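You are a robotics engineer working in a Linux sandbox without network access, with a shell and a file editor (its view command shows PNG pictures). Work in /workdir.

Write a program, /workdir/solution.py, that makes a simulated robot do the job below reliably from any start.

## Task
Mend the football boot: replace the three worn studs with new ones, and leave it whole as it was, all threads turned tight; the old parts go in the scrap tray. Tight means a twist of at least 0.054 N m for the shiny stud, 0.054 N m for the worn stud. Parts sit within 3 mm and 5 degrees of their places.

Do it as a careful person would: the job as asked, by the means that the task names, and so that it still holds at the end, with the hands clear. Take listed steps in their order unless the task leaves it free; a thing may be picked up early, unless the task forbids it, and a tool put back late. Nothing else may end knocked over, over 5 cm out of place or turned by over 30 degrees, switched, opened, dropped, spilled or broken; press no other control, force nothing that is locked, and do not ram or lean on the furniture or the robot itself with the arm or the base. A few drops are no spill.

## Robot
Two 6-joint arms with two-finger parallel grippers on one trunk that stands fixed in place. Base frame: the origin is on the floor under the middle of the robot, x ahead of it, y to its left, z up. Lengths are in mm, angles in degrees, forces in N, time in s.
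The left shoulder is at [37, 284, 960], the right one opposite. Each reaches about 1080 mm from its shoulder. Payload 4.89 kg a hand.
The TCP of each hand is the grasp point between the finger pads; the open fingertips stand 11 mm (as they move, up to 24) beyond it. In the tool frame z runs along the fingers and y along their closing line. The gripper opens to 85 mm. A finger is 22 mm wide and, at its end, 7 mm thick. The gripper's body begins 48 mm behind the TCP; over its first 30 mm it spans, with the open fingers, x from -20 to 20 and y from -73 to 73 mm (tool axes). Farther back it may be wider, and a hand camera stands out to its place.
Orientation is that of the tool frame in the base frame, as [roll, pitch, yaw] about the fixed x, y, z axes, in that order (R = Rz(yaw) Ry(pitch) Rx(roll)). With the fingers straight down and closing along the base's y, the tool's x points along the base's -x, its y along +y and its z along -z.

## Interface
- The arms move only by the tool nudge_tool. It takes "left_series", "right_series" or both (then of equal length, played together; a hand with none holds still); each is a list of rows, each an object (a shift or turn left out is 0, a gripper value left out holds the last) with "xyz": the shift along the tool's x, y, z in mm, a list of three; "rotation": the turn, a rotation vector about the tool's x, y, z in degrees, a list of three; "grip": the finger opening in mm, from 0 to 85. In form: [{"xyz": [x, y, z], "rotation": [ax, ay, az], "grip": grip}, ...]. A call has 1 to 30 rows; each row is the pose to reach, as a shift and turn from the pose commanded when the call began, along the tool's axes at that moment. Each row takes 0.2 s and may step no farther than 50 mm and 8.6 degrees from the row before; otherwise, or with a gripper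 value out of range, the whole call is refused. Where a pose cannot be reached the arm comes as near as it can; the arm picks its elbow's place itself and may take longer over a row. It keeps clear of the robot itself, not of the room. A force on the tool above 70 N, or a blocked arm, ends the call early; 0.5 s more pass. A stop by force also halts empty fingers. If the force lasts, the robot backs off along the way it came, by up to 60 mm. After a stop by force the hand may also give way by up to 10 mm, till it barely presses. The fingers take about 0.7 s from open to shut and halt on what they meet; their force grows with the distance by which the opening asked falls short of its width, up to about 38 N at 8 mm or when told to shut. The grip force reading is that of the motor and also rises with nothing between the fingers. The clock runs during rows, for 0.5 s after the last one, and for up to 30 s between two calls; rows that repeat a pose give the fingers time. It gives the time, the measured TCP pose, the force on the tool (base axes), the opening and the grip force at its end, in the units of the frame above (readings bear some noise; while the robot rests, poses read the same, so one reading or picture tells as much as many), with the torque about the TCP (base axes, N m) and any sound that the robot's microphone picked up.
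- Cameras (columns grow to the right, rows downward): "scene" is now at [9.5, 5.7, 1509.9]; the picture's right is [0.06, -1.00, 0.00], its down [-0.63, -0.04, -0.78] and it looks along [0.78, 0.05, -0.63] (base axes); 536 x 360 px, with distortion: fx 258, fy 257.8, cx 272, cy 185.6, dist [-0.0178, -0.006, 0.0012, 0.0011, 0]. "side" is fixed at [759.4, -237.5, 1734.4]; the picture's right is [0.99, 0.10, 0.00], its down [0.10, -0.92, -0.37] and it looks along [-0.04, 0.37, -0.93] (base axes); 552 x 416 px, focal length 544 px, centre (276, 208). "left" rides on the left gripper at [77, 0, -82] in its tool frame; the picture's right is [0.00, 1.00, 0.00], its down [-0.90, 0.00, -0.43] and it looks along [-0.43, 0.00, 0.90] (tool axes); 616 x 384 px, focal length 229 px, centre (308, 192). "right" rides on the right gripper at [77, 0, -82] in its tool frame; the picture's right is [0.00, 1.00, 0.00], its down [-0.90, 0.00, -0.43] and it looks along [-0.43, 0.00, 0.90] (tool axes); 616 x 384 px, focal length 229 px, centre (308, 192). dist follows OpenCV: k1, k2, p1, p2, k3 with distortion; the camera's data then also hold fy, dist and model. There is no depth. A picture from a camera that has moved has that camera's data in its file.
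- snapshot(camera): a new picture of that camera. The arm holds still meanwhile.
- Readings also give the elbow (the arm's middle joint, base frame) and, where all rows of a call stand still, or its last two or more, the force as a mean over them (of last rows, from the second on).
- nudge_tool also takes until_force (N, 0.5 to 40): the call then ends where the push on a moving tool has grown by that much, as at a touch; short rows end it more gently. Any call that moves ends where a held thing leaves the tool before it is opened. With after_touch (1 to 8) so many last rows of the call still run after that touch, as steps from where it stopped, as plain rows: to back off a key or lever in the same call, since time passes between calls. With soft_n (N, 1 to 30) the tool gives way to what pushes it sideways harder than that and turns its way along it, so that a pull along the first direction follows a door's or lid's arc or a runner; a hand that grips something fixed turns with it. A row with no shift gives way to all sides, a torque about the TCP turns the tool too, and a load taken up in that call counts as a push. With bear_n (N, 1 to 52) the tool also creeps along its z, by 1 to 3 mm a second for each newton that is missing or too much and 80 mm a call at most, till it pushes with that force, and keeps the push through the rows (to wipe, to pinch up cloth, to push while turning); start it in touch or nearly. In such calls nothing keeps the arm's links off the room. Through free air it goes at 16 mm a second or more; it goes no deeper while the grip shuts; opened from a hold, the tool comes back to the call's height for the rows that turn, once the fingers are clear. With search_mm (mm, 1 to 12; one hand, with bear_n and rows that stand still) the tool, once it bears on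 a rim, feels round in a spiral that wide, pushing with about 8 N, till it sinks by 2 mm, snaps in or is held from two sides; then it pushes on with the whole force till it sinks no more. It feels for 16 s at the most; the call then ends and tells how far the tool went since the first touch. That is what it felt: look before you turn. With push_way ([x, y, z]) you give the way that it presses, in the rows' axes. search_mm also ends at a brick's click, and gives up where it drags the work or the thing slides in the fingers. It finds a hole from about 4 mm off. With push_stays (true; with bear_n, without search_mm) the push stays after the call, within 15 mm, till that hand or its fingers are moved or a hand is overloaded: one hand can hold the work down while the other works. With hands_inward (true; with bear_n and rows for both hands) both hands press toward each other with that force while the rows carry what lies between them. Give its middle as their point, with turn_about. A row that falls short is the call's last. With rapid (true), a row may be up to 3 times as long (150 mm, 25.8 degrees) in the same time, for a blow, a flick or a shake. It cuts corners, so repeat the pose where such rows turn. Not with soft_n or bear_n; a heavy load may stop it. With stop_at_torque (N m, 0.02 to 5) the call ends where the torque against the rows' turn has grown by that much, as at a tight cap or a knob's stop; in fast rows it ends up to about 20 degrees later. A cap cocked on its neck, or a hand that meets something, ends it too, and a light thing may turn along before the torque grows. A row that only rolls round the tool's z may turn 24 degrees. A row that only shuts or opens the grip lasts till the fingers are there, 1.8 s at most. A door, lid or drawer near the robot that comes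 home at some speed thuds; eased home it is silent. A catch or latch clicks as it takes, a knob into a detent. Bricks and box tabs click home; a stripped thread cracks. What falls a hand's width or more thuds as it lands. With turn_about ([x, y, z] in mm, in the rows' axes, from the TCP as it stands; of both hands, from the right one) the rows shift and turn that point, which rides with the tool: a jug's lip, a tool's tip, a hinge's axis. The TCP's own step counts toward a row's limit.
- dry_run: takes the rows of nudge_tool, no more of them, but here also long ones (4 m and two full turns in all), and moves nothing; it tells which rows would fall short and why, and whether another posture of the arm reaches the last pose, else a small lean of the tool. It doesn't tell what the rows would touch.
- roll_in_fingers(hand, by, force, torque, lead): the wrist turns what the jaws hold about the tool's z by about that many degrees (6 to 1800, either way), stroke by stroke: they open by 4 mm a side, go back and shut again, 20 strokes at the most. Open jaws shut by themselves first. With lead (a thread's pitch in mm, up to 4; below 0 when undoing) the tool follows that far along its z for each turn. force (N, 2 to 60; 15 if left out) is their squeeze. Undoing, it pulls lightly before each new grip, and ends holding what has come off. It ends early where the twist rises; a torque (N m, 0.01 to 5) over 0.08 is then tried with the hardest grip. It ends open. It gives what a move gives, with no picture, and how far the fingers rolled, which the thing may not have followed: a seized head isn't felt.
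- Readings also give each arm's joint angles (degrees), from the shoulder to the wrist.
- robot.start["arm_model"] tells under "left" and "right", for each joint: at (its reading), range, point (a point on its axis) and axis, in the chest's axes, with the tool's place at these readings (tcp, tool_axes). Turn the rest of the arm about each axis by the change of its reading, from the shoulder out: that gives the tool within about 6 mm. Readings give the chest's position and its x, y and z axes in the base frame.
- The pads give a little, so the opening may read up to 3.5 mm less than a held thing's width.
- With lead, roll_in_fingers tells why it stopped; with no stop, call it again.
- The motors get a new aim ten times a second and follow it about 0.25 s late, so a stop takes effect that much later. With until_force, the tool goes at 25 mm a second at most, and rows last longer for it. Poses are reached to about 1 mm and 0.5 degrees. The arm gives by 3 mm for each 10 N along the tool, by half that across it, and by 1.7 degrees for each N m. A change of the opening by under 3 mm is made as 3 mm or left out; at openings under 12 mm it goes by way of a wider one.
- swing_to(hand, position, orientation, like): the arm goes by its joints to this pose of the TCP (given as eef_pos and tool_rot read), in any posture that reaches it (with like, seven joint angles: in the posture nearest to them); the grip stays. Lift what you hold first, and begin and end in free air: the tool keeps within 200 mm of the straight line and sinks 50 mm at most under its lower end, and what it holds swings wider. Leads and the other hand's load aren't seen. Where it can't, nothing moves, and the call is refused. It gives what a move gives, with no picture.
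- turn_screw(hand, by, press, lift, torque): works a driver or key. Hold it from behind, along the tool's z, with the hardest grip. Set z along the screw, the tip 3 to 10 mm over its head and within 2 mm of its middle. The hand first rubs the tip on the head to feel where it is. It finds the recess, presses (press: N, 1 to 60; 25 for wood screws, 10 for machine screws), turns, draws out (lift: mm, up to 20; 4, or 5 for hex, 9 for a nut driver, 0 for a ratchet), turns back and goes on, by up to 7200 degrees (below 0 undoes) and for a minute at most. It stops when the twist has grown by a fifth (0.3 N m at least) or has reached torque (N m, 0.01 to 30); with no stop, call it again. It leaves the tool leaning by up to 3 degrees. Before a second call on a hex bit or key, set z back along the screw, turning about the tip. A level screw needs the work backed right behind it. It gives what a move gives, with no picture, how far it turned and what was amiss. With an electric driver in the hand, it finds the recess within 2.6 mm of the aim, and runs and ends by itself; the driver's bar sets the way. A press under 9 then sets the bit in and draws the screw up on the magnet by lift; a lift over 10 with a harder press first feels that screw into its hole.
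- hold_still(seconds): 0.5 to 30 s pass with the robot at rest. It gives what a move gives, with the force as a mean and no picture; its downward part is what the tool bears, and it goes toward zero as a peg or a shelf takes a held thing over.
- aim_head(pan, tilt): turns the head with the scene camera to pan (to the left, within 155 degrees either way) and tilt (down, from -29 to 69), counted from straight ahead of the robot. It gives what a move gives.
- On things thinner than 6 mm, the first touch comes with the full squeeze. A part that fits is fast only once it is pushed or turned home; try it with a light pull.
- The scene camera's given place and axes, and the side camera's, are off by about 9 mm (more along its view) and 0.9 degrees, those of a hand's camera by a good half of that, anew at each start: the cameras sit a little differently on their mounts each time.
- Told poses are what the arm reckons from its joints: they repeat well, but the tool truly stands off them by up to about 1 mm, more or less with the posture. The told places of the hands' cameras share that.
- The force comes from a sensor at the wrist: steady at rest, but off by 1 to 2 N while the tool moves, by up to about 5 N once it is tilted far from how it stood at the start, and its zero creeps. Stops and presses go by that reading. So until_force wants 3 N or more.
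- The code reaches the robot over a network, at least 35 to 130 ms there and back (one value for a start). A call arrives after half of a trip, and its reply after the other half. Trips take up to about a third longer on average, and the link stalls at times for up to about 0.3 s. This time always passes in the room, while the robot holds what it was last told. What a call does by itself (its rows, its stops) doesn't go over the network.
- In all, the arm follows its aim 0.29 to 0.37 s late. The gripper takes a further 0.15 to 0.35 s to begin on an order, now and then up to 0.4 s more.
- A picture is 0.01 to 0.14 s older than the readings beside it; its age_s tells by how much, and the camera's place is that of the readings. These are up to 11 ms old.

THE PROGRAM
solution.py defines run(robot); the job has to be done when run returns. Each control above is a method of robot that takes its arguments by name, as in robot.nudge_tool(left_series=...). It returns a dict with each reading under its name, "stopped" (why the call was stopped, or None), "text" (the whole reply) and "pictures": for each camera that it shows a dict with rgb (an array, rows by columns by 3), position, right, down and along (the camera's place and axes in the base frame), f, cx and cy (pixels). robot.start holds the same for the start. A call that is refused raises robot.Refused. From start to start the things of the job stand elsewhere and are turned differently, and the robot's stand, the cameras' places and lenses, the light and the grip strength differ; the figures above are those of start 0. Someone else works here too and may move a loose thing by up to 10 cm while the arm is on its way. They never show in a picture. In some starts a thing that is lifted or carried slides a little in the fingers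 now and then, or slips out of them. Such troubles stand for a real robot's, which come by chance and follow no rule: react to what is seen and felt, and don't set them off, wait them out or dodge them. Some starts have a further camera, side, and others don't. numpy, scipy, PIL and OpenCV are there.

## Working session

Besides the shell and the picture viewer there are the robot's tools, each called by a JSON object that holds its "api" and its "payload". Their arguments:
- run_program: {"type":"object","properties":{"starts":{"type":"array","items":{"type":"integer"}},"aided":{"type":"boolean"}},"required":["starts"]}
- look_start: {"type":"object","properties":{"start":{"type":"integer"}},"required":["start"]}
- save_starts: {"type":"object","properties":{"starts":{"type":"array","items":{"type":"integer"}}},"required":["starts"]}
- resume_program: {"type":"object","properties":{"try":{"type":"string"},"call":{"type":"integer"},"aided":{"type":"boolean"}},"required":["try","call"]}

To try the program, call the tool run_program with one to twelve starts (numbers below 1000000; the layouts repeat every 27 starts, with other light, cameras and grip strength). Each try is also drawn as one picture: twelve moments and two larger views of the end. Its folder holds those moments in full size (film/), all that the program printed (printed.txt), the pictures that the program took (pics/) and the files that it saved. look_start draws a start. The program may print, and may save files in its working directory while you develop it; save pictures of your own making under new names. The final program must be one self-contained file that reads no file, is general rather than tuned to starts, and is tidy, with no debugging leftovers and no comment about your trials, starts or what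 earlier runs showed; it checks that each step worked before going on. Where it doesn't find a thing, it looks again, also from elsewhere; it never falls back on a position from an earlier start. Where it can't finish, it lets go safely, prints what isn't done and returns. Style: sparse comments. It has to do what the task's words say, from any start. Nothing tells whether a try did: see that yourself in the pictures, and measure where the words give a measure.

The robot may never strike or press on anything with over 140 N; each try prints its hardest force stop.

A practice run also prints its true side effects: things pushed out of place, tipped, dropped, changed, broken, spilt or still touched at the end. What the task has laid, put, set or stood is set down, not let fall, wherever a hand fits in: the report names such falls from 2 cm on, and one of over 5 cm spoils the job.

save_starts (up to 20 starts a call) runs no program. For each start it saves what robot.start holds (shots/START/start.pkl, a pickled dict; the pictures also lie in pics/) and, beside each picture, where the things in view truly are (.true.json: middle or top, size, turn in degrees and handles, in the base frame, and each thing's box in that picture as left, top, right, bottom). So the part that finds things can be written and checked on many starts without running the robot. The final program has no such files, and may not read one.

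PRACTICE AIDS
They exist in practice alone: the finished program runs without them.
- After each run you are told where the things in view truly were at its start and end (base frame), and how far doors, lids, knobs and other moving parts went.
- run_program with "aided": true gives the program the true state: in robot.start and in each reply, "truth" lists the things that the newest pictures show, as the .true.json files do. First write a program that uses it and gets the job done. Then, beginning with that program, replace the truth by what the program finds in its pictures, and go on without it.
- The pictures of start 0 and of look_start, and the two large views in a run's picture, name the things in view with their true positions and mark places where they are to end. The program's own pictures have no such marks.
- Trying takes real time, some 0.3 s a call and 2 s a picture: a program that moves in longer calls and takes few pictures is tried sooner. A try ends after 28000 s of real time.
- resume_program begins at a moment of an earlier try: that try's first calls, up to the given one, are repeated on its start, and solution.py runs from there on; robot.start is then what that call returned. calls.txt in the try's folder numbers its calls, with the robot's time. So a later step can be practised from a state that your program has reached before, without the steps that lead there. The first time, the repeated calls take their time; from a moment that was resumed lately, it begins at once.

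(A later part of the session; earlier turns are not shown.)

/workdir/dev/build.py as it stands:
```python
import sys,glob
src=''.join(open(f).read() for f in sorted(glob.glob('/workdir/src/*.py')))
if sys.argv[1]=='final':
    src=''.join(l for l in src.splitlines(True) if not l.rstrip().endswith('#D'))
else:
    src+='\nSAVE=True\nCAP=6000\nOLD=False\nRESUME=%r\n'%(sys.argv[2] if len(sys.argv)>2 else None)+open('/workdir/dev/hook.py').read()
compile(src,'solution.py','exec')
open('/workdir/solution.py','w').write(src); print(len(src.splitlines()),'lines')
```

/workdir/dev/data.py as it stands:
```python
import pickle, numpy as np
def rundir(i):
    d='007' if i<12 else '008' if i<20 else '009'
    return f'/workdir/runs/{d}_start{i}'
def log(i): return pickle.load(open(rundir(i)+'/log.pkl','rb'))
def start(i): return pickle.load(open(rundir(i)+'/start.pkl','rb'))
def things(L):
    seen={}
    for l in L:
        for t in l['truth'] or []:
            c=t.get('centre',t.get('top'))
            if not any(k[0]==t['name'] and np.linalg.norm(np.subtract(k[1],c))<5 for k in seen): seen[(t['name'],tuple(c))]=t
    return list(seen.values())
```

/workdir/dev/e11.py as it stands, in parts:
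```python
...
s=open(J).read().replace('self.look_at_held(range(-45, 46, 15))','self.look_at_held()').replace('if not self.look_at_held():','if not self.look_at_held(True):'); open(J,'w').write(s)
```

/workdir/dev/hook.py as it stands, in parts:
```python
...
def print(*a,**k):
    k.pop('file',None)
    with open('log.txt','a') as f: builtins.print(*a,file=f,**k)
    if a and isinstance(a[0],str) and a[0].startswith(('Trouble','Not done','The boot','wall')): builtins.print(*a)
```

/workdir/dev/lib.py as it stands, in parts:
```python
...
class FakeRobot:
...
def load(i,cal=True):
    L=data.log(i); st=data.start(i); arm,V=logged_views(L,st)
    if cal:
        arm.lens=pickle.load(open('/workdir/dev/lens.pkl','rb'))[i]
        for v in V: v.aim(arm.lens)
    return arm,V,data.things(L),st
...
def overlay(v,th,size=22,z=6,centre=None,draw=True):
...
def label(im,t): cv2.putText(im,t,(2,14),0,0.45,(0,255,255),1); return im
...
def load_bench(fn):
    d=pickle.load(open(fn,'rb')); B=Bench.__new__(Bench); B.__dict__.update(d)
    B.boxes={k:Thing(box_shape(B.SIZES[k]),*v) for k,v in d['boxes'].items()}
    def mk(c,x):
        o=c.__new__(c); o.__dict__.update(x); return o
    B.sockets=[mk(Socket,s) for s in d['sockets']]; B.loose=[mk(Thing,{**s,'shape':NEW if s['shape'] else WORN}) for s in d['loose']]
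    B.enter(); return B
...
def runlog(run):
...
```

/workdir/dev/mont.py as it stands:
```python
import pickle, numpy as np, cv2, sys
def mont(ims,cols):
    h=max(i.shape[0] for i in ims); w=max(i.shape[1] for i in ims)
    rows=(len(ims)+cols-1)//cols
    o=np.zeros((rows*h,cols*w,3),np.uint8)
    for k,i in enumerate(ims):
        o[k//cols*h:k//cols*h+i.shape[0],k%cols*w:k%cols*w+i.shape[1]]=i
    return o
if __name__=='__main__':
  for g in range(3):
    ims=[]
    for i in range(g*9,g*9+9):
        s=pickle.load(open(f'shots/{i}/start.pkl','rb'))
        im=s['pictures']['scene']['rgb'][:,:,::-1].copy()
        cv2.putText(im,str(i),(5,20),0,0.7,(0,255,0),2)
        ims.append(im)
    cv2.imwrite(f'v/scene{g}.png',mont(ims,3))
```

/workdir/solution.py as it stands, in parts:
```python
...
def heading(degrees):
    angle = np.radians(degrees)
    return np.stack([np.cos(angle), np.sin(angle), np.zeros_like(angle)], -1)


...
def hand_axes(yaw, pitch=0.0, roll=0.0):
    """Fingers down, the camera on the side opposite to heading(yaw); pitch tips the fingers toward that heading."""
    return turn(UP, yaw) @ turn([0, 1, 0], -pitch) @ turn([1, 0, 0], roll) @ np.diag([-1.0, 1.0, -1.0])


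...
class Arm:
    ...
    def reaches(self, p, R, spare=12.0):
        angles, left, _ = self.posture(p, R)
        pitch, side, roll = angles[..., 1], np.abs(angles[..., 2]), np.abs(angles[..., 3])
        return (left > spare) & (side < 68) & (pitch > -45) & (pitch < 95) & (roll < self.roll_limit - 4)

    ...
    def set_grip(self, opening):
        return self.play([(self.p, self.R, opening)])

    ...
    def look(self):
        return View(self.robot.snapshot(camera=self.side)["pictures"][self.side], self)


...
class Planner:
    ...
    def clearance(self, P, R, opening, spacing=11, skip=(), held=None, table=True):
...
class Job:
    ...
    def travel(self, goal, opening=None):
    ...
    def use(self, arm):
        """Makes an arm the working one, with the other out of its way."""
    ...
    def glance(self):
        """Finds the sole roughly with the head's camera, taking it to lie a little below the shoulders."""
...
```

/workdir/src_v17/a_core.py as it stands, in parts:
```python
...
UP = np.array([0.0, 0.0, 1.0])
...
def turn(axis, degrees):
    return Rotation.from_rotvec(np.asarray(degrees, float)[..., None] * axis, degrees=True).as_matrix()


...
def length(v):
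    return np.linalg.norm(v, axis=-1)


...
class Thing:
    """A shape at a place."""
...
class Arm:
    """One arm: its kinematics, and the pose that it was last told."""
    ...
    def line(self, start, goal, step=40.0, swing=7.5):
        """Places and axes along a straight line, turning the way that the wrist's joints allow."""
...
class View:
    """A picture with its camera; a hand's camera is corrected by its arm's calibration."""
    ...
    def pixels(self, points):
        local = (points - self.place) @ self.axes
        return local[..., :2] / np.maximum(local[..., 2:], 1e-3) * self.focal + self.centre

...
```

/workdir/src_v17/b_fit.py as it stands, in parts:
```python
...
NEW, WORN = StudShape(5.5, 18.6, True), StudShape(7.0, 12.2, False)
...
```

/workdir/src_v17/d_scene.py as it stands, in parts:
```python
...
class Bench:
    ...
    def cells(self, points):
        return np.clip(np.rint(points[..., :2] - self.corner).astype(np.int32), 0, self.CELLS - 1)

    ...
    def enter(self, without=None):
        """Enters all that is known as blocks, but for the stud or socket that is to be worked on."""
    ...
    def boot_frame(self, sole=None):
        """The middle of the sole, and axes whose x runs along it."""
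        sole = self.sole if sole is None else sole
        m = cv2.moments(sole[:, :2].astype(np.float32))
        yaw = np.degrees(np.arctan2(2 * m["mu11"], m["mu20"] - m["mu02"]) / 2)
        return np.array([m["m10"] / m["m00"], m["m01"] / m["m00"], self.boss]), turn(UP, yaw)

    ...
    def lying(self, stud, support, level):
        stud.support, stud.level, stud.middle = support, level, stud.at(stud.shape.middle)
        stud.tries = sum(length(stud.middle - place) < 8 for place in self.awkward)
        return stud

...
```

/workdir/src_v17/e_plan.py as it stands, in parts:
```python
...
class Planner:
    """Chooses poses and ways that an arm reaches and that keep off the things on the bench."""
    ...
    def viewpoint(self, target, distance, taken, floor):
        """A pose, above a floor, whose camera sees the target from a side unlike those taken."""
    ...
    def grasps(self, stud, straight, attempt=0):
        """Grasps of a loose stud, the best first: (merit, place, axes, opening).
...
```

```bash
cd /workdir && cat dev/lib.py | head -80; cat dev/hook.py; ls runs/021_start298/pics | sed -n '1,6p;700,706p'; cat runs/021_start298/pics/$(ls runs/021_start298/pics | grep json | sed -n 300p)
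```

```text
import sys, glob, pickle, time
sys.path.insert(0,'/workdir/dev')
import data
from mont import mont
for _f in sorted(glob.glob('/workdir/src/*.py')): exec(compile(open(_f).read(),_f,'exec'))
np.set_printoptions(precision=2,suppress=True,linewidth=170)
class FakeRobot:
    def __init__(s,st): s.start=st
def logged_views(L,st,side='right',arm=None):
    arm=arm or Arm(FakeRobot(st),side); out=[]
    for l in L:
        if l['cam']!=side: continue
        arm.read(l['state']); v=View(l['pic'],arm); v.truth=l['truth']; v.tag=l['tag']; out.append(v)
    return arm,out
def load(i,cal=True):
    L=data.log(i); st=data.start(i); arm,V=logged_views(L,st)
    if cal:
        arm.lens=pickle.load(open('/workdir/dev/lens.pkl','rb'))[i]
        for v in V: v.aim(arm.lens)
    return arm,V,data.things(L),st
def bench(i):
    arm,V,T,st=load(i)
    b=np.array([t for t in T if t['name']=='football boot'][0]['centre']); b[2]=870
    B=Bench(b+[20,-15,0]); B.find_sockets(V); B.find_plate(V)
    if B.find_box(V,'rack'): B.mat=B.boxes['rack'].place[2]
    B.find_box(V,'tray'); B.find_clutter(V); B.enter()
    return arm,V,T,B,st
def overlay(v,th,size=22,z=6,centre=None,draw=True):
    c=v.pixels(th.at(th.shape.middle) if centre is None else centre); x0,y0=np.rint(c).astype(int)-size
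    M=np.array([[z,0,-x0*z+(z-1)/2],[0,z,-y0*z+(z-1)/2]],float)
    im=cv2.warpAffine(np.ascontiguousarray(v.rgb[:,:,::-1]),M,(2*size*z,)*2,flags=cv2.INTER_CUBIC)
    if draw:
        s=th.shape; eye=(v.place-th.place)@th.axes
        a,b=(f@eye>np.sum(f*s.place,1) for f in (s.left,s.right)); sh=np.where(s.smooth,a^b,a|b)
        if s.hider: sh&=~s.hider(s.place,eye[None].astype(np.float32))[0]
        for p in v.pixels(th.at(s.place[sh])): cv2.circle(im,tuple(np.rint(M@[*p,1]).astype(int)),1,(0,255,0),-1)
    return im
def label(im,t): cv2.putText(im,t,(2,14),0,0.45,(0,255,255),1); return im
def save_bench(B,fn):
    d=dict(B.__dict__); d['boxes']={k:(b.place,b.axes) for k,b in B.boxes.items()}
    d['sockets']=[s.__dict__ for s in B.sockets]; d['loose']=[{**s.__dict__,'shape':s.shape is NEW} for s in B.loose]
    d['blocks']={k:v for k,v in B.blocks.items() if 'clutter' in k}
    pickle.dump(d,open(fn,'wb'))
def load_bench(fn):
    d=pickle.load(open(fn,'rb')); B=Bench.__new__(Bench); B.__dict__.update(d)
    B.boxes={k:Thing(box_shape(B.SIZES[k]),*v) for k,v in d['boxes'].items()}
    def mk(c,x):
        o=c.__new__(c); o.__dict__.update(x); return o
    B.sockets=[mk(Socket,s) for s in d['sockets']]; B.loose=[mk(Thing,{**s,'shape':NEW if s['shape'] else WORN}) for s in d['loose']]
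    B.enter(); return B
import re, os
def runlog(run):
    d='/workdir/runs/'+run; L=pickle.load(open(d+'/log.pkl','rb')); i=int(run.split('start')[1])
    st=data.start(i%27); arms={s:Arm(FakeRobot(st),s) for s in('left','right')}
    for l in open(d+('/log.txt' if os.path.exists(d+'/log.txt') else '/printed.txt')):
        m=re.match(r'survey (\w+) \d+ \[(.*?)\]',l)
        if m: arms[m[1]].lens=np.array(m[2].split(),float)
    files=sorted((f for f in glob.glob(d+'/pics/*.png') if not os.path.basename(f).startswith('000')),key=lambda f:int(os.path.basename(f).split('_')[0]))
    if len(files)!=len(L): print('pics',len(files),'log',len(L))
    for l,f in zip(L,files): l['file']=f
    def view(l):
        a=arms[l['cam']]; a.read(l['state']); f=l['file']; assert l['cam'] in f
        v=View({**l['pic'],'rgb':cv2.imread(f)[:,:,::-1].copy()},a); v.truth=l['truth']; v.n=l['n']; return v
    return [l for l in L if 'file' in l],view
def tstuds(l): return [t for t in l['truth'] or [] if 'stud' in t['name'] and 'rack' not in t['name'] and 'centre' in t]
import zlib, io
def unpick(fn,robot=None):
    u=pickle.Unpickler(io.BytesIO(zlib.decompress(open(fn,'rb').read()))); u.persistent_load=lambda k: robot if k=='robot' else globals()[k.split()[-1]]
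    return u.load()
def states(run): return sorted((int(f.split('_')[-1][:-2]),f) for f in glob.glob('/workdir/runs/'+run+'/state_*.z'))
class Refused(Exception): pass
import __main__; __main__.Refused=Refused


# ================= development hooks
import pickle, time, traceback, sys, io
np.set_printoptions(precision=2, suppress=True, linewidth=200, legacy="1.25")
class Spy:
    def __init__(s, robot): s.r=robot; s.start=robot.start; s.Refused=robot.Refused; s.last=robot.start; s.n=0; s.log=[]; s.truth=robot.start.get('truth')
    def __getattr__(s, name):
        f=getattr(s.r,name)
        def g(**k):
            s.n+=1
            if s.last['time']>CAP: raise Cap()
            o=f(**k)
            if name=='snapshot':
                c=k['camera']; s.truth=o.get('truth')
                s.log.append(dict(n=s.n,cam=c,pic={a:b for a,b in o['pictures'][c].items() if a!='rgb'},truth=s.truth,state={a:b for a,b in s.last.items() if a not in('pictures','truth','arm_model')}))
            else:
                s.last=o
                extra=[l for l in o['text'].split('\n') if any(w in l.lower() for w in('sound','heard','thud','crack','click','short'))]
                if extra: print('   [%d]'%s.n,' | '.join(extra)[:200])
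            return o
        return g
class Pick(pickle.Pickler):
    def persistent_id(s,o):
        if isinstance(o,Spy): return 'robot'
        if o is NEW: return 'NEW'
        if o is WORN: return 'WORN'
        if isinstance(o,type) and o.__name__ in globals() and globals()[o.__name__] is o: return 'class '+o.__name__
def unpick(fn,robot):
    u=pickle.Unpickler(open(fn,'rb')); u.persistent_load=lambda k: robot if k=='robot' else globals()[k.split()[-1]]
    return u.load()
def true_studs(job):
    return [t for t in job.robot.truth or [] if 'stud' in t['name'] and 'rack' not in t['name'] and 'centre' in t]
class Cap(Exception): pass
def _begin(job,step):
    print('== [%d] t=%s'%(job.robot.n,job.robot.last['time']),step[0].__name__,*[s.place[:2].round() for s in step[1:] if isinstance(s,Socket)],flush=True)
    if job.bench and SAVE:
        try:
            j=copy.copy(job); j.bench=copy.copy(job.bench); j.bench.blocks={k:v for k,v in job.bench.blocks.items() if 'clutter' in k}
            j.arms=[copy.copy(a) for a in job.arms]; j.arm=j.arms[job.arms.index(job.arm)] if job.arm else None
            for a in j.arms: a.overview=[]; a.reply=None
            f=io.BytesIO(); Pick(f).dump(j)
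            import zlib; open('state_%d.z'%job.robot.n,'wb').write(zlib.compress(f.getvalue(),1))
        except Exception as e: print('nosave',e)
Job.begin=_begin
_held=Job.look_at_held
def _look_at_held(job,*a):
    r=_held(job,*a); arm=job.arm
    for t in true_studs(job):
        if length(np.array(t['centre'])-arm.at)<45:
            h=arm.held; print('      true centre err (tool)',(h.at([0,0,7 if h.shape is NEW else 3.7])-(np.array(t['centre'])-arm.at)@arm.axes).round(1),'tilt',t['tilt'],'mine %.0f'%between((arm.axes@h.axes)[:,2],UP))
    return r
Job.look_at_held=_look_at_held
_choose=Job.choose_loose
def _choose_loose(job,shape,socket=None):
    s=_choose(job,shape,socket); T=true_studs(job)
    if T:
        t=min(T,key=lambda t:length(s.middle-t['centre'])); print('      true err',(s.at([0,0,7 if shape is NEW else 3.7])-t['centre']).round(1),'tilt',t['tilt'])
    return s
Job.choose_loose=_choose_loose
_inspect=Job.inspect
def _insp(job):
    _inspect(job)
    if OLD and job.inspected:
        for s in job.bench.sockets:
            if not s.mended:
                try:
                    job.use(job.turning_arm(s,False)); job.look_at_socket(s); st=job.take_hold(s,-1); st.grip(); print('OLD',s.place.round(),st.tighten(),s.turns_in); job.arm.set_grip(26); job.lift()
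                except Trouble as t: print('old',t); job.free_hand()
Job.inspect=_insp
_run=run
def run(robot):
    robot=Spy(robot); t0=time.time()
    try:
        if RESUME:
            import zlib; open('/tmp/_state','wb').write(zlib.decompress(open(RESUME,'rb').read())); job=unpick('/tmp/_state',robot)
            for a in job.arms: a.read(robot.start)
            job.bench.enter(); job.work(); print(job.left_to_do())
        else: _run(robot)
    except Exception: traceback.print_exc(file=sys.stdout)
    print('wall %.0f cpu %.0f sim %s'%(time.time()-t0,time.process_time(),robot.last['time']))
    pickle.dump(robot.log,open('log.pkl','wb'))
import builtins
def print(*a,**k):
    k.pop('file',None)
    with open('log.txt','a') as f: builtins.print(*a,file=f,**k)
    if a and isinstance(a[0],str) and a[0].startswith(('Trouble','Not done','The boot','wall')): builtins.print(*a)
000_left.json
000_left.png
000_right.json
000_right.png
000_scene.json
000_scene.png
1751_left.png
1753_left.json
1753_left.png
1755_left.json
1755_left.png
1757_left.json
1757_left.png
{"position": [740.1, 30.1, 929.7], "right": [0.7946, 0.1726, 0.582], "down": [-0.1316, -0.887, 0.4427], "along": [0.5926, -0.4284, -0.6821], "f": 229.2, "cx": 308.0, "cy": 192.0, "age_s": 0.101}
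```

```bash
cd /workdir && awk '{print $1,$2,$4}' runs/021_start298/calls.txt | awk '{ if ($3=="snapshot") s=s" "$1"@"$2; } END {print s}' | cut -c1-3500
```

```text
 1@0.1 5@5.6 7@7.8 9@11.3 11@15.4 13@17.6 15@20.7 17@23.9 19@26.2 21@28.3 23@30.5 25@32.8 27@35.0 29@39.2 31@42.2 34@51.8 36@54.0 38@56.9 136@290.0 138@293.1 146@310.6 148@312.9 150@315.1 204@431.4 206@436.9 214@454.9 216@457.1 218@460.7 272@577.7 274@583.2 282@601.3 284@603.5 286@608.6 288@610.3 290@613.2 292@618.9 294@635.4 296@637.7 298@643.0 309@672.2 318@703.2 320@705.5 322@707.8 324@714.0 326@716.4 328@719.5 341@752.3 356@776.6 358@778.8 360@781.6 452@1017.0 454@1022.2 456@1026.5 468@1053.9 470@1056.2 472@1058.8 474@1061.8 476@1064.1 478@1067.6 480@1069.6 482@1073.7 484@1075.8 486@1078.1 488@1080.4 490@1082.7 492@1086.8 494@1088.4 498@1103.0 500@1107.0 502@1109.4 513@1138.3 520@1149.4 522@1151.7 524@1155.3 526@1157.8 528@1161.0 530@1165.1 532@1167.2 534@1172.1 536@1174.2 538@1176.4 540@1178.8 542@1181.0 545@1186.4 547@1188.7 549@1191.6 551@1195.7 553@1197.9 555@1201.4 557@1207.1 560@1214.9 562@1218.3 564@1223.4 566@1226.5 568@1231.6 572@1256.6 574@1258.9 576@1261.7 578@1265.0 580@1267.6 582@1271.9 584@1276.4 586@1281.8 588@1286.9 590@1291.0 592@1293.9 594@1296.4 596@1300.7 598@1302.3 601@1310.0 603@1314.3 605@1320.8 607@1328.6 609@1330.9 611@1334.3 622@1357.7 635@1380.9 637@1384.0 639@1387.3 641@1390.4 643@1392.6 645@1395.5 647@1398.2 649@1402.6 651@1404.7 653@1407.6 655@1410.7 657@1413.8 659@1417.9 661@1419.5 664@1424.8 666@1427.0 668@1430.7 670@1433.1 672@1435.4 674@1439.0 676@1452.4 678@1454.6 680@1457.9 682@1465.7 684@1468.4 686@1470.9 688@1473.4 690@1479.4 692@1482.7 694@1493.0 696@1496.1 698@1500.9 700@1504.0 702@1507.1 704@1511.9 706@1524.6 708@1526.9 710@1531.1 712@1533.4 714@1535.7 716@1540.5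 718@1552.7 720@1555.0 722@1558.5 724@1562.5 726@1565.6 728@1570.4 730@1585.3 732@1587.6 734@1591.8 736@1594.8 738@1597.9 740@1602.8 742@1613.0 744@1615.3 746@1618.8 748@1622.9 750@1625.9 752@1630.8 754@1649.5 756@1654.4 758@1656.7 762@1665.4 764@1667.7 766@1670.1 768@1673.2 770@1675.5 772@1678.9 774@1681.0 776@1685.1 778@1687.2 780@1689.4 782@1691.7 784@1693.9 787@1702.4 789@1704.7 791@1709.0 793@1711.8 795@1714.9 797@1719.7 799@1729.8 801@1732.1 803@1735.5 805@1739.7 807@1742.8 809@1747.7 811@1763.9 813@1766.1 815@1770.4 817@1773.3 819@1776.3 821@1781.2 823@1793.4 825@1795.7 827@1799.2 829@1803.3 831@1806.3 833@1811.2 835@1826.2 837@1828.4 839@1832.7 841@1835.6 843@1838.8 845@1843.6 847@1852.5 849@1855.0 851@1858.5 853@1862.6 855@1865.7 857@1870.5 859@1885.3 861@1887.6 863@1891.8 865@1894.8 867@1897.8 869@1902.7 871@1917.2 873@1919.5 875@1923.0 877@1927.1 879@1930.2 881@1935.1 883@1950.2 885@1952.5 887@1956.8 889@1959.7 891@1962.7 893@1967.6 895@1979.0 897@1981.3 899@1984.7 901@1988.8 903@1991.9 905@1996.7 909@2015.0 911@2017.2 913@2019.7 915@2022.8 917@2025.0 919@2028.5 921@2030.6 923@2034.6 925@2036.7 927@2038.9 929@2041.2 931@2043.5 933@2047.5 935@2049.2 938@2054.6 940@2057.4 942@2059.9 944@2062.4 946@2068.4 948@2071.7 950@2082.5 952@2085.6 954@2090.4 956@2093.5 958@2096.5 960@2101.4 962@2115.2 964@2117.5 966@2121.7 968@2124.0 970@2126.4 972@2131.3 974@2142.6 976@2144.9 978@2148.3 980@2152.4 982@2155.5 984@2160.3 986@2174.2 988@2176.4 990@2180.7 992@2183.6 994@2186.6 996@2191.5 998@2200.3 1000@2202.5 1002@2206.0 1004@2210.1 1006@2213.1 1008@2218.0 1010@2236.6 1012@2238.9 1014@2243.2 1016@2246.0 1018@2249.1 1020@2254.0 1022@2267.0 1024@2269.3 1026@2272.8 1028@2276.9 1030@2279.9 1032@2284.8 1034@2300.8 1036@2303.0 1038@2307.3 1040@2310.2 1042@2313.3 1044@2318.2 1046@2331.4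 1048@2333.6 1050@2337.1 1052@2341.2 1054@2344.3 1056@2349.1
```

```bash
cd /workdir && cat dev/mont.py; cat > dev/t_298.py <<'E'
from lib import *
import json
d='/workdir/runs/021_start298/pics'
def jview(n):
    f=glob.glob(d+'/%03d_*.png'%n)[0]
    j=json.load(open(f[:-4]+'.json')); j['rgb']=cv2.imread(f)[:,:,::-1].copy()
    return View(j)
ns=sorted(int(os.path.basename(f).split('_')[0]) for f in glob.glob(d+'/*left.png'))
if __name__=='__main__':
    S=np.array([932,73,749.])
    ims=[]
    for n in [n for n in ns if 635<=n<=760][:60]:
        v=jview(n); c=v.pixels(S)
        if not(0<c[0]<616 and 0<c[1]<384): continue
        im=overlay(v,None,26,3,centre=S,draw=False)
        ims.append(label(im,'%d %.0f'%(n,length(v.place-S))))
    mont(ims,9) if False else None
    rows=[np.hstack(ims[k:k+9]+[np.zeros_like(ims[0])]*(9-len(ims[k:k+9]))) for k in range(0,len(ims),9)]
    cv2.imwrite('/workdir/v/m.png',np.vstack(rows))
E
cd dev && OMP_NUM_THREADS=1 python t_298.py
```

```text
import pickle, numpy as np, cv2, sys
def mont(ims,cols):
    h=max(i.shape[0] for i in ims); w=max(i.shape[1] for i in ims)
    rows=(len(ims)+cols-1)//cols
    o=np.zeros((rows*h,cols*w,3),np.uint8)
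    for k,i in enumerate(ims):
        o[k//cols*h:k//cols*h+i.shape[0],k%cols*w:k%cols*w+i.shape[1]]=i
    return o
if __name__=='__main__':
  for g in range(3):
    ims=[]
    for i in range(g*9,g*9+9):
        s=pickle.load(open(f'shots/{i}/start.pkl','rb'))
        im=s['pictures']['scene']['rgb'][:,:,::-1].copy()
        cv2.putText(im,str(i),(5,20),0,0.7,(0,255,0),2)
        ims.append(im)
    cv2.imwrite(f'v/scene{g}.png',mont(ims,3))
```

View /workdir/v/m.png

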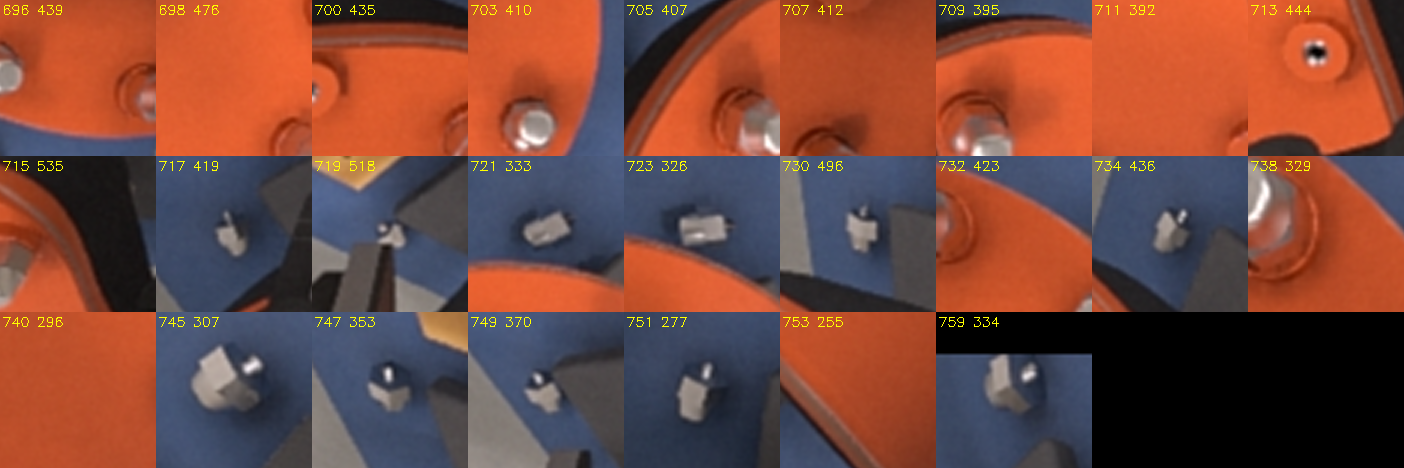

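```bash
cd /workdir && ls dev/benches | head -40; cat dev/data.py; sed -n 1,200p dev/fake.py
```

```text
0.pkl
1.pkl
10.pkl
11.pkl
12.pkl
13.pkl
14.pkl
15.pkl
16.pkl
17.pkl
18.pkl
19.pkl
2.pkl
20.pkl
21.pkl
22.pkl
23.pkl
24.pkl
25.pkl
26.pkl
3.pkl
4.pkl
5.pkl
6.pkl
7.pkl
8.pkl
9.pkl
import pickle, numpy as np
def rundir(i):
    d='007' if i<12 else '008' if i<20 else '009'
    return f'/workdir/runs/{d}_start{i}'
def log(i): return pickle.load(open(rundir(i)+'/log.pkl','rb'))
def start(i): return pickle.load(open(rundir(i)+'/start.pkl','rb'))
def things(L):
    seen={}
    for l in L:
        for t in l['truth'] or []:
            c=t.get('centre',t.get('top'))
            if not any(k[0]==t['name'] and np.linalg.norm(np.subtract(k[1],c))<5 for k in seen): seen[(t['name'],tuple(c))]=t
    return list(seen.values())
# offline walk through the whole job: true planners, faked senses
from lib import *
import lib, io, contextlib, traceback
class Refused(Exception): pass
class Fake:
    Refused=Refused
    def __init__(s,st):
        s.start=st; s.t=0; s.state={k:v for k,v in st.items() if k.startswith(('left_','right_'))}; s.hold=lambda side:None; s.n=0
    def reply(s): return {**s.state,'stopped':None,'time':round(s.t)}
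    def hold_still(s,seconds): s.t+=seconds; return s.reply()
    def nudge_tool(s,**k):
        side='left' if 'left_series' in k else 'right'; rows=k[side+'_series']; assert 1<=len(rows)<=30
        p=np.array(s.state[side+'_eef_pos']); R=Rotation.from_euler('xyz',s.state[side+'_tool_rot'],degrees=True).as_matrix()
        x0,R0=np.zeros(3),np.eye(3)
        for r in rows:
            x=np.array(r['xyz']); Q=Rotation.from_rotvec(r['rotation'],degrees=True).as_matrix(); d=Rotation.from_matrix(R0.T@Q).as_rotvec(degrees=True)
            if length(x-x0)>50 or length(d)>(24 if length(d[:2])<0.3 else 8.6): raise Refused('step %s %s'%(x-x0,d))
            x0,R0=x,Q
            if 'grip' in r: s.state[side+'_width']=r['grip'] if r['grip']>16 else 16.0
        s.state[side+'_eef_pos']=p+R@x; s.state[side+'_tool_rot']=Rotation.from_matrix(R@Q).as_euler('xyz',degrees=True); s.t+=0.2*len(rows)+0.6
        return s.reply()
def touch(arm,path,R):
    who=sys._getframe(1).f_code.co_name; k={'pick_up':5,'set_down':10,'start_thread':8}.get(who,0)
    arm.play([(p,R) for p in path[:len(path)-k+1 if k else None]]); return k>0
Arm.touch=touch; Arm.look=lambda arm:None
lib.holds_fast=lambda arm,u: sys._getframe(1).f_code.co_name!='undo' or sys._getframe(1).f_locals['self'].socket.turns_in>0
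Strokes.tighten=lambda s: s.socket.turns_in>HOME
Strokes.twist=lambda s: 0.1 if s.socket.turns_in>HOME and s.arm.grip<16 and s.sense<0 else 0
Bench.track_boot=lambda *a:None; Bench.find_boot_again=lambda *a:None; Bench.find_box=lambda b,v,n:b.boxes[n]; Bench.find_clutter=lambda *a:None
lib.calibrate=lambda arm,v:setattr(arm,'calibrated',True)
Arm.look=lambda arm:type('V',(),{})()
Job.stud_in=lambda j,s,v:None if s.state=="empty" else Thing(NEW,s.place,turn(UP,s.flat)); Job.look_at_held=lambda j,t=0:True
rng=np.random.default_rng(0)
def settle(stud,B):
    a=stud.axes[:,2]; m=stud.middle+np.r_[rng.normal(size=2)*3,0]
    yaw=bearing(a)+rng.normal()*12 if abs(a[2])<0.9 else rng.uniform(0,360)
    ax=turn(UP,yaw)@turn([0,1,0],40 if a[2]>0.7 else 90); p=m-ax@stud.shape.middle; p[2]=B.mat-(ax[2]@stud.shape.hull.T).min()
    s=B.lying(Thing(stud.shape,p,ax,0.95),'table',B.mat); s.real=True; return s
def find_loose(B,views,place,radius):
    B.loose=[s if hasattr(s,'real') else settle(s,B) for s in B.loose]
    if radius==75: return [B.lying(Thing(WORN,B.boxes['tray'].at(p),np.eye(3),1),'tray',B.mat+4) for p in B.scrapped]
    return [s for s in B.loose if length(s.middle-place)<radius]
Bench.find_loose=find_loose
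Job.begin=lambda j,s:print('==',j.robot.t//1,s[0].__name__,*[x.place[:2].round() for x in s[1:] if isinstance(x,Socket)])
def walk(i):
    B=load_bench('benches/%d.pkl'%i); r=Fake(data.start(i)); job=Job(r); job.bench=B
    for s in B.loose: s.real=True; s.score=0.9
    if len(B.loose)<3: print('only',len(B.loose))
    job.work()
    for a in job.arms: job.park(a)
    return job
if __name__=='__main__':
  for i in map(int,sys.argv[1:]):
    f=io.StringIO(); t0=time.time(); job=None
    with contextlib.redirect_stdout(f):
        try: job=walk(i)
        except Exception: traceback.print_exc(file=sys.stdout)
    txt=f.getvalue(); open('/tmp/fake%d.txt'%i,'w').write(txt)
    print(i,job and (job.left_to_do(),round(job.robot.t)),'supply',txt.count('supply'),re.findall(r'Trouble: (.*)|(\w*Error.*)',txt)[:6],'arms',''.join(x[0] for x in re.findall(r'strokes (\w+)',txt)),'sw',re.findall(r'strokes.*sweep (\d+)',txt),'%.0fs'%(time.time()-t0),flush=True)
```

```bash
cd /workdir/dev && cat > t_side.py <<'E'
from lib import *
import json
c=[]
for d in glob.glob('/workdir/runs/021_start*/pics'):
    i=int(d.split('start')[1].split('/')[0])
    for f in glob.glob(d+'/*t.json'):
        j=json.load(open(f)); p=np.array(j['position']); a=np.array(j['along'])
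        c.append((p[2],i,f,p,a))
c.sort(key=lambda x:x[0])
for x in c[:40]: print(x[1],os.path.basename(x[2]),x[3],x[4])
E
OMP_NUM_THREADS=1 python t_side.py
```

```text
299 739_right.json [ 880.4 -167.2  851.5] [ 0.04  0.72 -0.7 ]
297 482_right.json [ 821.3 -165.7  854.9] [-0.02  0.69 -0.73]
306 710_right.json [ 812.2 -166.   856.2] [ 0.12  0.68 -0.72]
298 571_left.json [871.2 -64.  856.9] [ 0.1   0.69 -0.72]
302 520_right.json [ 743.4 -256.2  857.7] [ 0.86  0.15 -0.49]
307 566_right.json [ 793.8 -137.8  857.8] [-0.79  0.37 -0.48]
305 658_right.json [ 887.3 -165.6  858.3] [-0.05  0.66 -0.75]
300 681_right.json [ 878.  -214.2  859.9] [-0.02  0.65 -0.76]
305 549_right.json [783.2 -82.5 860.2] [-0.86 -0.15 -0.49]
303 764_right.json [ 965.9 -179.3  860.3] [-0.22  0.83 -0.51]
305 669_right.json [608.9 163.3 860.4] [ 0.83 -0.23 -0.51]
300 671_right.json [ 944.8 -200.2  861.1] [-0.64  0.55 -0.54]
302 375_right.json [ 783.4 -183.   861.2] [-0.86 -0.14 -0.49]
302 649_right.json [ 789.7 -258.9  862.9] [ 0.04  0.61 -0.79]
301 518_right.json [ 801.  -207.6  863.2] [ 0.82  0.09 -0.57]
300 669_right.json [ 851.7 -221.1  863.5] [ 0.33  0.76 -0.56]
303 574_right.json [ 875.3 -173.9  863.9] [ 0.33  0.75 -0.57]
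303 572_right.json [ 798.9 -102.9  863.9] [ 0.82  0.09 -0.57]
306 698_right.json [727.8 -97.3 863.9] [ 0.82  0.09 -0.56]
301 520_right.json [ 877.3 -278.6  864.1] [ 0.33  0.75 -0.57]
305 648_right.json [781.3 -99.5 864.6] [ 0.82  0.09 -0.57]
303 584_right.json [ 863.1 -156.3  864.8] [ 0.25  0.55 -0.8 ]
303 762_right.json [ 849.8 -101.5  865.6] [ 0.82  0.09 -0.57]
304 520_right.json [ 726.  -309.4  865.6] [ 0.36  0.67 -0.65]
304 350_right.json [ 805.4 -301.4  865.7] [-0.36  0.68 -0.64]
320 767_left.json [636.1 198.5 865.8] [ 0.68 -0.42 -0.6 ]
305 650_right.json [ 852.  -165.   868.2] [ 0.41  0.65 -0.64]
304 376_right.json [ 695.2 -278.4  868.3] [ 0.07  0.72 -0.69]
300 353_right.json [ 706.3 -266.6  868.4] [ 0.37  0.67 -0.64]
302 351_right.json [ 712.2 -316.7  868.4] [ 0.36  0.68 -0.64]
320 618_right.json [ 781.9 -201.   868.7] [-0.36  0.68 -0.64]
306 700_right.json [ 799.7 -161.9  868.7] [ 0.4   0.65 -0.64]
301 531_right.json [ 864.2 -256.8  869. ] [ 0.24  0.51 -0.82]
302 636_right.json [ 890.6 -187.4  869. ] [-0.77 -0.02 -0.64]
302 638_right.json [ 697.4 -185.9  869.1] [ 0.76 -0.02 -0.65]
300 518_right.json [ 829.4 -262.2  869.3] [ 0.36  0.67 -0.65]
306 387_right.json [ 798.2 -191.7  869.4] [-0.36  0.68 -0.64]
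298 555_left.json [787.5  21.9 870.2] [ 0.77 -0.03 -0.64]
298 345_left.json [763.5 -57.7 870.3] [-0.41  0.65 -0.64]
298 1650_left.json [565.2 148.3 870.6] [ 0.77  0.03 -0.64]
```

```bash
cd /workdir/dev && cat > t_side2.py <<'E'
from lib import *
fs=['303/pics/764_right','305/pics/669_right','300/pics/671_right','320/pics/767_left']
cv2.imwrite('/workdir/v/m.png',mont([cv2.imread('/workdir/runs/021_start%s.png'%f) for f in fs],2))
L=data.log(0)
for t in data.things(L):
    if 'boot' in t['name'] or 'last' in t['name'] or 'rack' in t['name'] or 'mat' in t['name']: print(t)
E
OMP_NUM_THREADS=1 python t_side2.py
```

```text
{'name': 'football boot', 'centre': [818.0, 15.0, 822.0], 'size': [269.0, 120.0, 161.0], 'yaw': 0.0, 'tilt': 0, 'foot_top_z': [741.0, 902.0]}
{'name': 'stud rack', 'centre': [818.0, -105.0, 751.0], 'size': [140.0, 50.0, 20.0], 'yaw': 0.0, 'tilt': 0, 'foot_top_z': [741.0, 761.0]}
```

View /workdir/v/m.png

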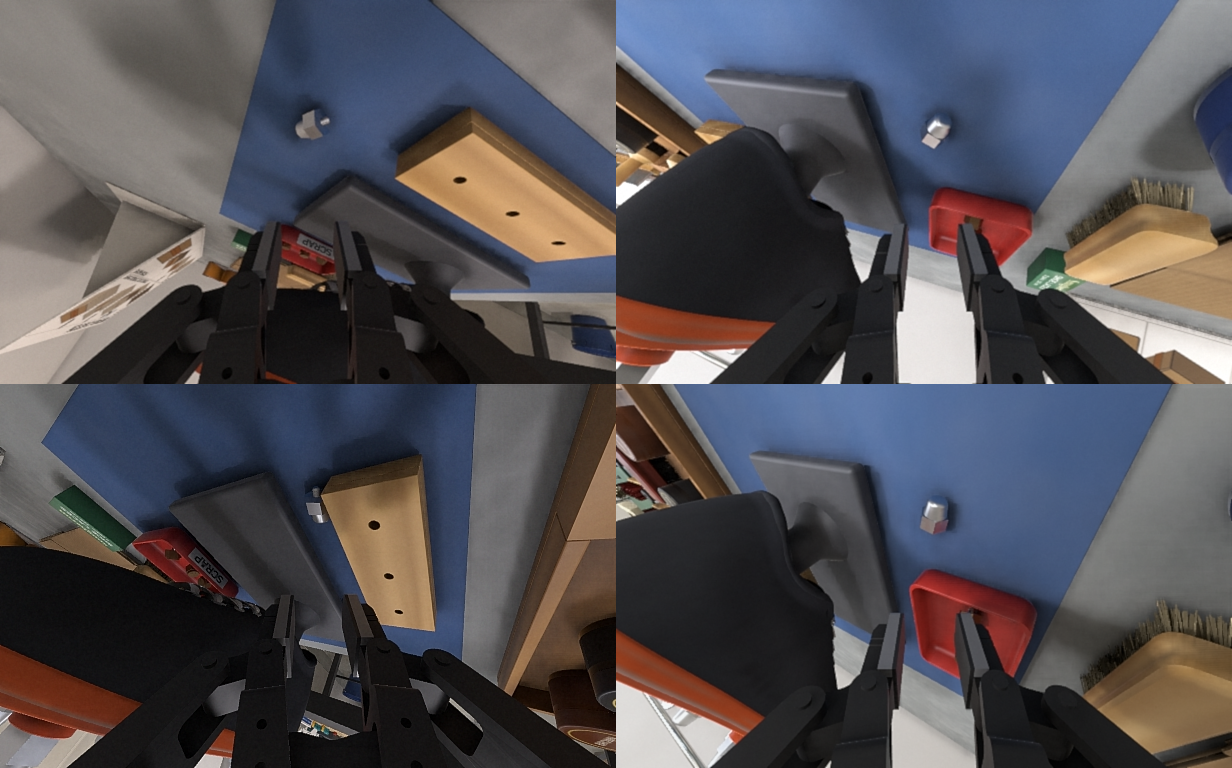

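```bash
cd /workdir/dev && cat > t_298b.py <<'E'
from lib import *
B=load_bench('benches/1.pkl'); st=data.start(1); r=FakeRobot(st)
print('mat',B.mat,'plate',B.boxes['plate'].place,'sole',B.sole.min(0),B.sole.max(0),B.boot_frame()[0])
B.loose=[]
ax=turn(UP,75)@turn([0,1,0],90); p=np.array([932,73,749.])-ax@NEW.middle; p[2]=B.mat+8
s=B.lying(Thing(NEW,p,ax,0.9),'table',B.mat); B.loose=[s]; B.enter()
print('to outline',B.blocks['boot'][0][tuple(B.cells(s.middle)[::-1])],'plate',B.blocks['plate'][0][tuple(B.cells(s.middle)[::-1])])
for side in('left','right'):
    arm=Arm(r,side); arm.width=28; P=Planner(B,arm); B.enter(); taken=[]
    for k in range(3):
        pose,sd=P.viewpoint(s.middle+8*UP,150,taken,0); print(side,pose and pose[0],sd)
        if pose: taken.append(sd)
    B.enter(s); print(len(P.grasps(s,False)),len(P.grasps(s,True)))
E
OMP_NUM_THREADS=1 python t_298b.py
```

```text
mat 741.0997431800552 plate [795.84 115.39 741.1 ] sole [687.   64.  897.9] [950.  163.  897.9] [821.63 112.02 901.9 ]
to outline 11.984499 plate 26.0
left None None
left None None
left None None
0 0
right [938.07   4.17 796.  ] [-0.4  -0.34  0.85]
right [894.79   8.55 826.94] [-0.1  -0.18  0.98]
right [907.66  12.67 874.88] [ 0.16 -0.68  0.71]
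0 0
```

```bash
cd /workdir && python dev/build.py dev && cat >> solution.py <<'E'

def _run(robot):
    job=Job(robot); job.glance()
    for arm in job.arms[::-1]:
        job.use(arm); B=job.bench; mid,ax=B.boot_frame(); arm.set_grip(85); B.enter(); P=job.planner
        for a in ((270,300,240,200,180,330) if arm.side=='right' else (90,60,120,160,30)):
            best=None
            for far in (150,180,210,240,280):
                for z in (800,810,820,835,850):
                    for pitch in (30,40,50,60):
                        for dy in (-25,0,25):
                            c=np.r_[mid[:2],z]+heading(a)*far*[1.3,1,1]; R=hand_axes(a+180+dy,pitch); p=c-R@[77,0,-82]
                            if arm.reaches(p,R,20) and P.clearance(p[None],R[None],85)[0]>18:
                                cost=z-800+abs(pitch-50)/2+abs(far-200)/10-abs(dy)/10
                                if best is None or cost<best[0]: best=(cost,p,R)
            if best:
                try: job.travel(best[1:]); arm.look(); print('side',a,best[0],robot.n)
                except Trouble as t: print('Trouble',t)
E
echo ok
```

```text
1975 lines
ok
```

{"api": "run_program", "payload": {"starts": [0], "aided": true}}

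```text
start 0: the program ran to its end; ended at 120 s after 73 calls; force stops 0; side effects: none; picture: runs/022_start0/film.png
truly, at the start (base frame, mm): shiny stud middle [826.0, -146.0, 749.0], turned -169.0 degrees; shiny stud middle [716.0, 35.0, 909.0], turned 0.0 degrees; shiny stud middle [831.0, -14.0, 909.0], turned 0.0 degrees; shiny stud middle [860.0, -143.0, 749.0], turned 176.0 degrees; shiny stud middle [819.0, -56.0, 751.0], turned 109.0 degrees; shiny stud middle [891.0, 41.0, 909.0], turned 0.0 degrees; worn stud middle [716.0, -6.0, 906.0], turned 0.0 degrees; worn stud middle [831.0, 44.0, 906.0], turned 0.0 degrees; worn stud middle [891.0, -13.0, 906.0], turned 0.0 degrees; scrap tray top [818.0, 155.0, 745.0], turned 0.0 degrees; navy cream jar middle [673.0, 263.0, 761.0], turned -90.0 degrees
truly, at the end (base frame, mm): shiny stud middle [826.0, -146.0, 749.0], turned -169.0 degrees; shiny stud middle [716.0, 35.0, 909.0], turned 0.0 degrees; shiny stud middle [831.0, -14.0, 909.0], turned 0.0 degrees; shiny stud middle [860.0, -143.0, 749.0], turned 176.0 degrees; shiny stud middle [819.0, -56.0, 751.0], turned 109.0 degrees; shiny stud middle [891.0, 41.0, 909.0], turned 0.0 degrees; worn stud middle [716.0, -6.0, 906.0], turned 0.0 degrees; worn stud middle [831.0, 44.0, 906.0], turned 0.0 degrees; worn stud middle [891.0, -13.0, 906.0], turned 0.0 degrees; scrap tray top [818.0, 155.0, 745.0], turned 0.0 degrees; football boot middle [818.0, 15.0, 822.0], turned 0.0 degrees; stud rack middle [818.0, -105.0, 751.0], turned 0.0 degrees; scrap tray middle [818.0, 155.0, 754.0], turned 0.0 degrees; navy cream jar middle [673.0, 263.0, 761.0], turned -90.0 degrees; brown cream jar middle [674.0, -236.0, 769.0],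 turned 0.0 degrees; black cream jar middle [752.0, -236.0, 769.0], turned 0.0 degrees
truly, parts that move: brown carton right bottom flap turns from 90 (shut) to 0 (open) degrees: -0 at the start, -0 to -0 on the way, -0 at the end; brown carton back bottom flap turns from 90 (shut) to 0 (open) degrees: 0 at the start, 0 to 0 on the way, 0 at the end; brown carton right top flap turns from 90 (shut) to 0 (open) degrees: -0 at the start, -0 to -0 on the way, -0 at the end; brown carton back top flap turns from 90 (shut) to 0 (open) degrees: 0 at the start, 0 to 0 on the way, 0 at the end; brown carton right wall turns from 90 (shut) to 0 (open) degrees: 2 at the start, 2 to 2 on the way, 2 at the end
wall 119 cpu 13 sim 119.4
```

```bash
cd /workdir/dev && grep side ../runs/022_start0/log.txt; cat > t_side3.py <<'E'
from lib import *
L,view=runlog('022_start0')
V=[view(l) for l in L if l['cam']!='scene' and l['pic']['position'][2]<860]
ims=[]
for v in V:
    im=v.rgb[::-1,::-1,::-1].copy(); ims.append(label(im,str(v.place.round())))
cv2.imwrite('/workdir/v/m.png',cv2.resize(mont(ims,3),None,fx=0.8,fy=0.8))
E
OMP_NUM_THREADS=1 python t_side3.py
```

```text
side 240 48.5 35
side 200 1.5 37
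side 180 1.0 39
side 90 8.5 69
side 120 -1.5 71
side 160 1.5 73
```

View /workdir/v/m.png

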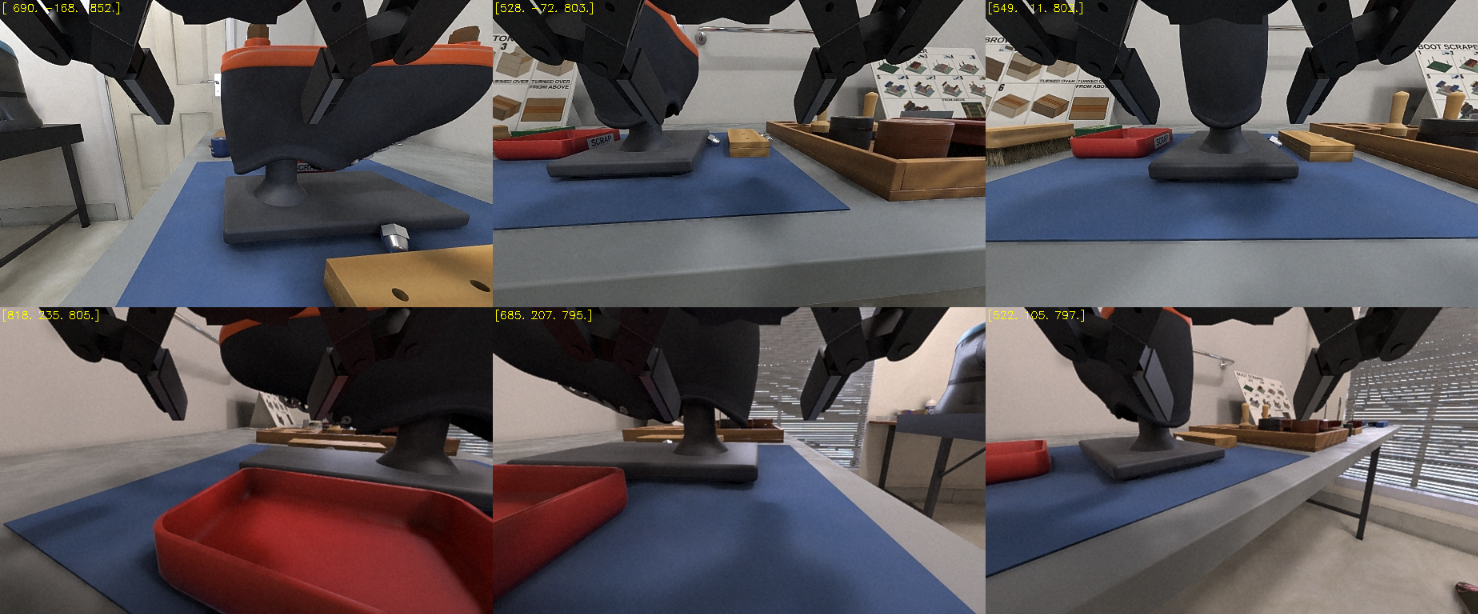

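```bash
cd /workdir/dev && cat > t_side4.py <<'E'
from lib import *
L,view=runlog('022_start0')
V=[view(l) for l in L if l['cam']!='scene' and l['pic']['position'][2]<860]
def rect(v,o,u,w,h,s=2):
    X,Z=np.meshgrid(np.arange(0,w,1/s),np.arange(h,0,-1/s))
    px=v.pixels(o+X[...,None]*u+Z[...,None]*UP).astype(np.float32)
    im=cv2.remap(np.ascontiguousarray((255*(v.rgb[:,:,::-1]/255.)**0.55).astype(np.uint8)),px,None,cv2.INTER_CUBIC)
    for x in range(0,w,20):
        cv2.line(im,(x*s,0),(x*s,h*s),(0,200,0),1) if x%40==0 else 0
        if x%40==0: cv2.putText(im,str(int(o@u+x)),(x*s+2,12),0,0.4,(0,255,255))
    for z in range(0,h,20):
        cv2.line(im,(0,(h-z)*s),(w*s,(h-z)*s),(0,200,0),1); cv2.putText(im,str(z),(2,(h-z)*s-2),0,0.4,(0,255,255))
    return im
o=np.array([660,15,741.]); X=np.array([1.,0,0]); Y=np.array([0,1.,0])
ims=[rect(V[k],o,X,320,180) for k in (0,3,4)]+[rect(V[2],np.array([730,-145,741.]),Y,320,180)]
cv2.imwrite('/workdir/v/m.png',mont(ims,2))
E
OMP_NUM_THREADS=1 python t_side4.py
```

```text
(no output)
```

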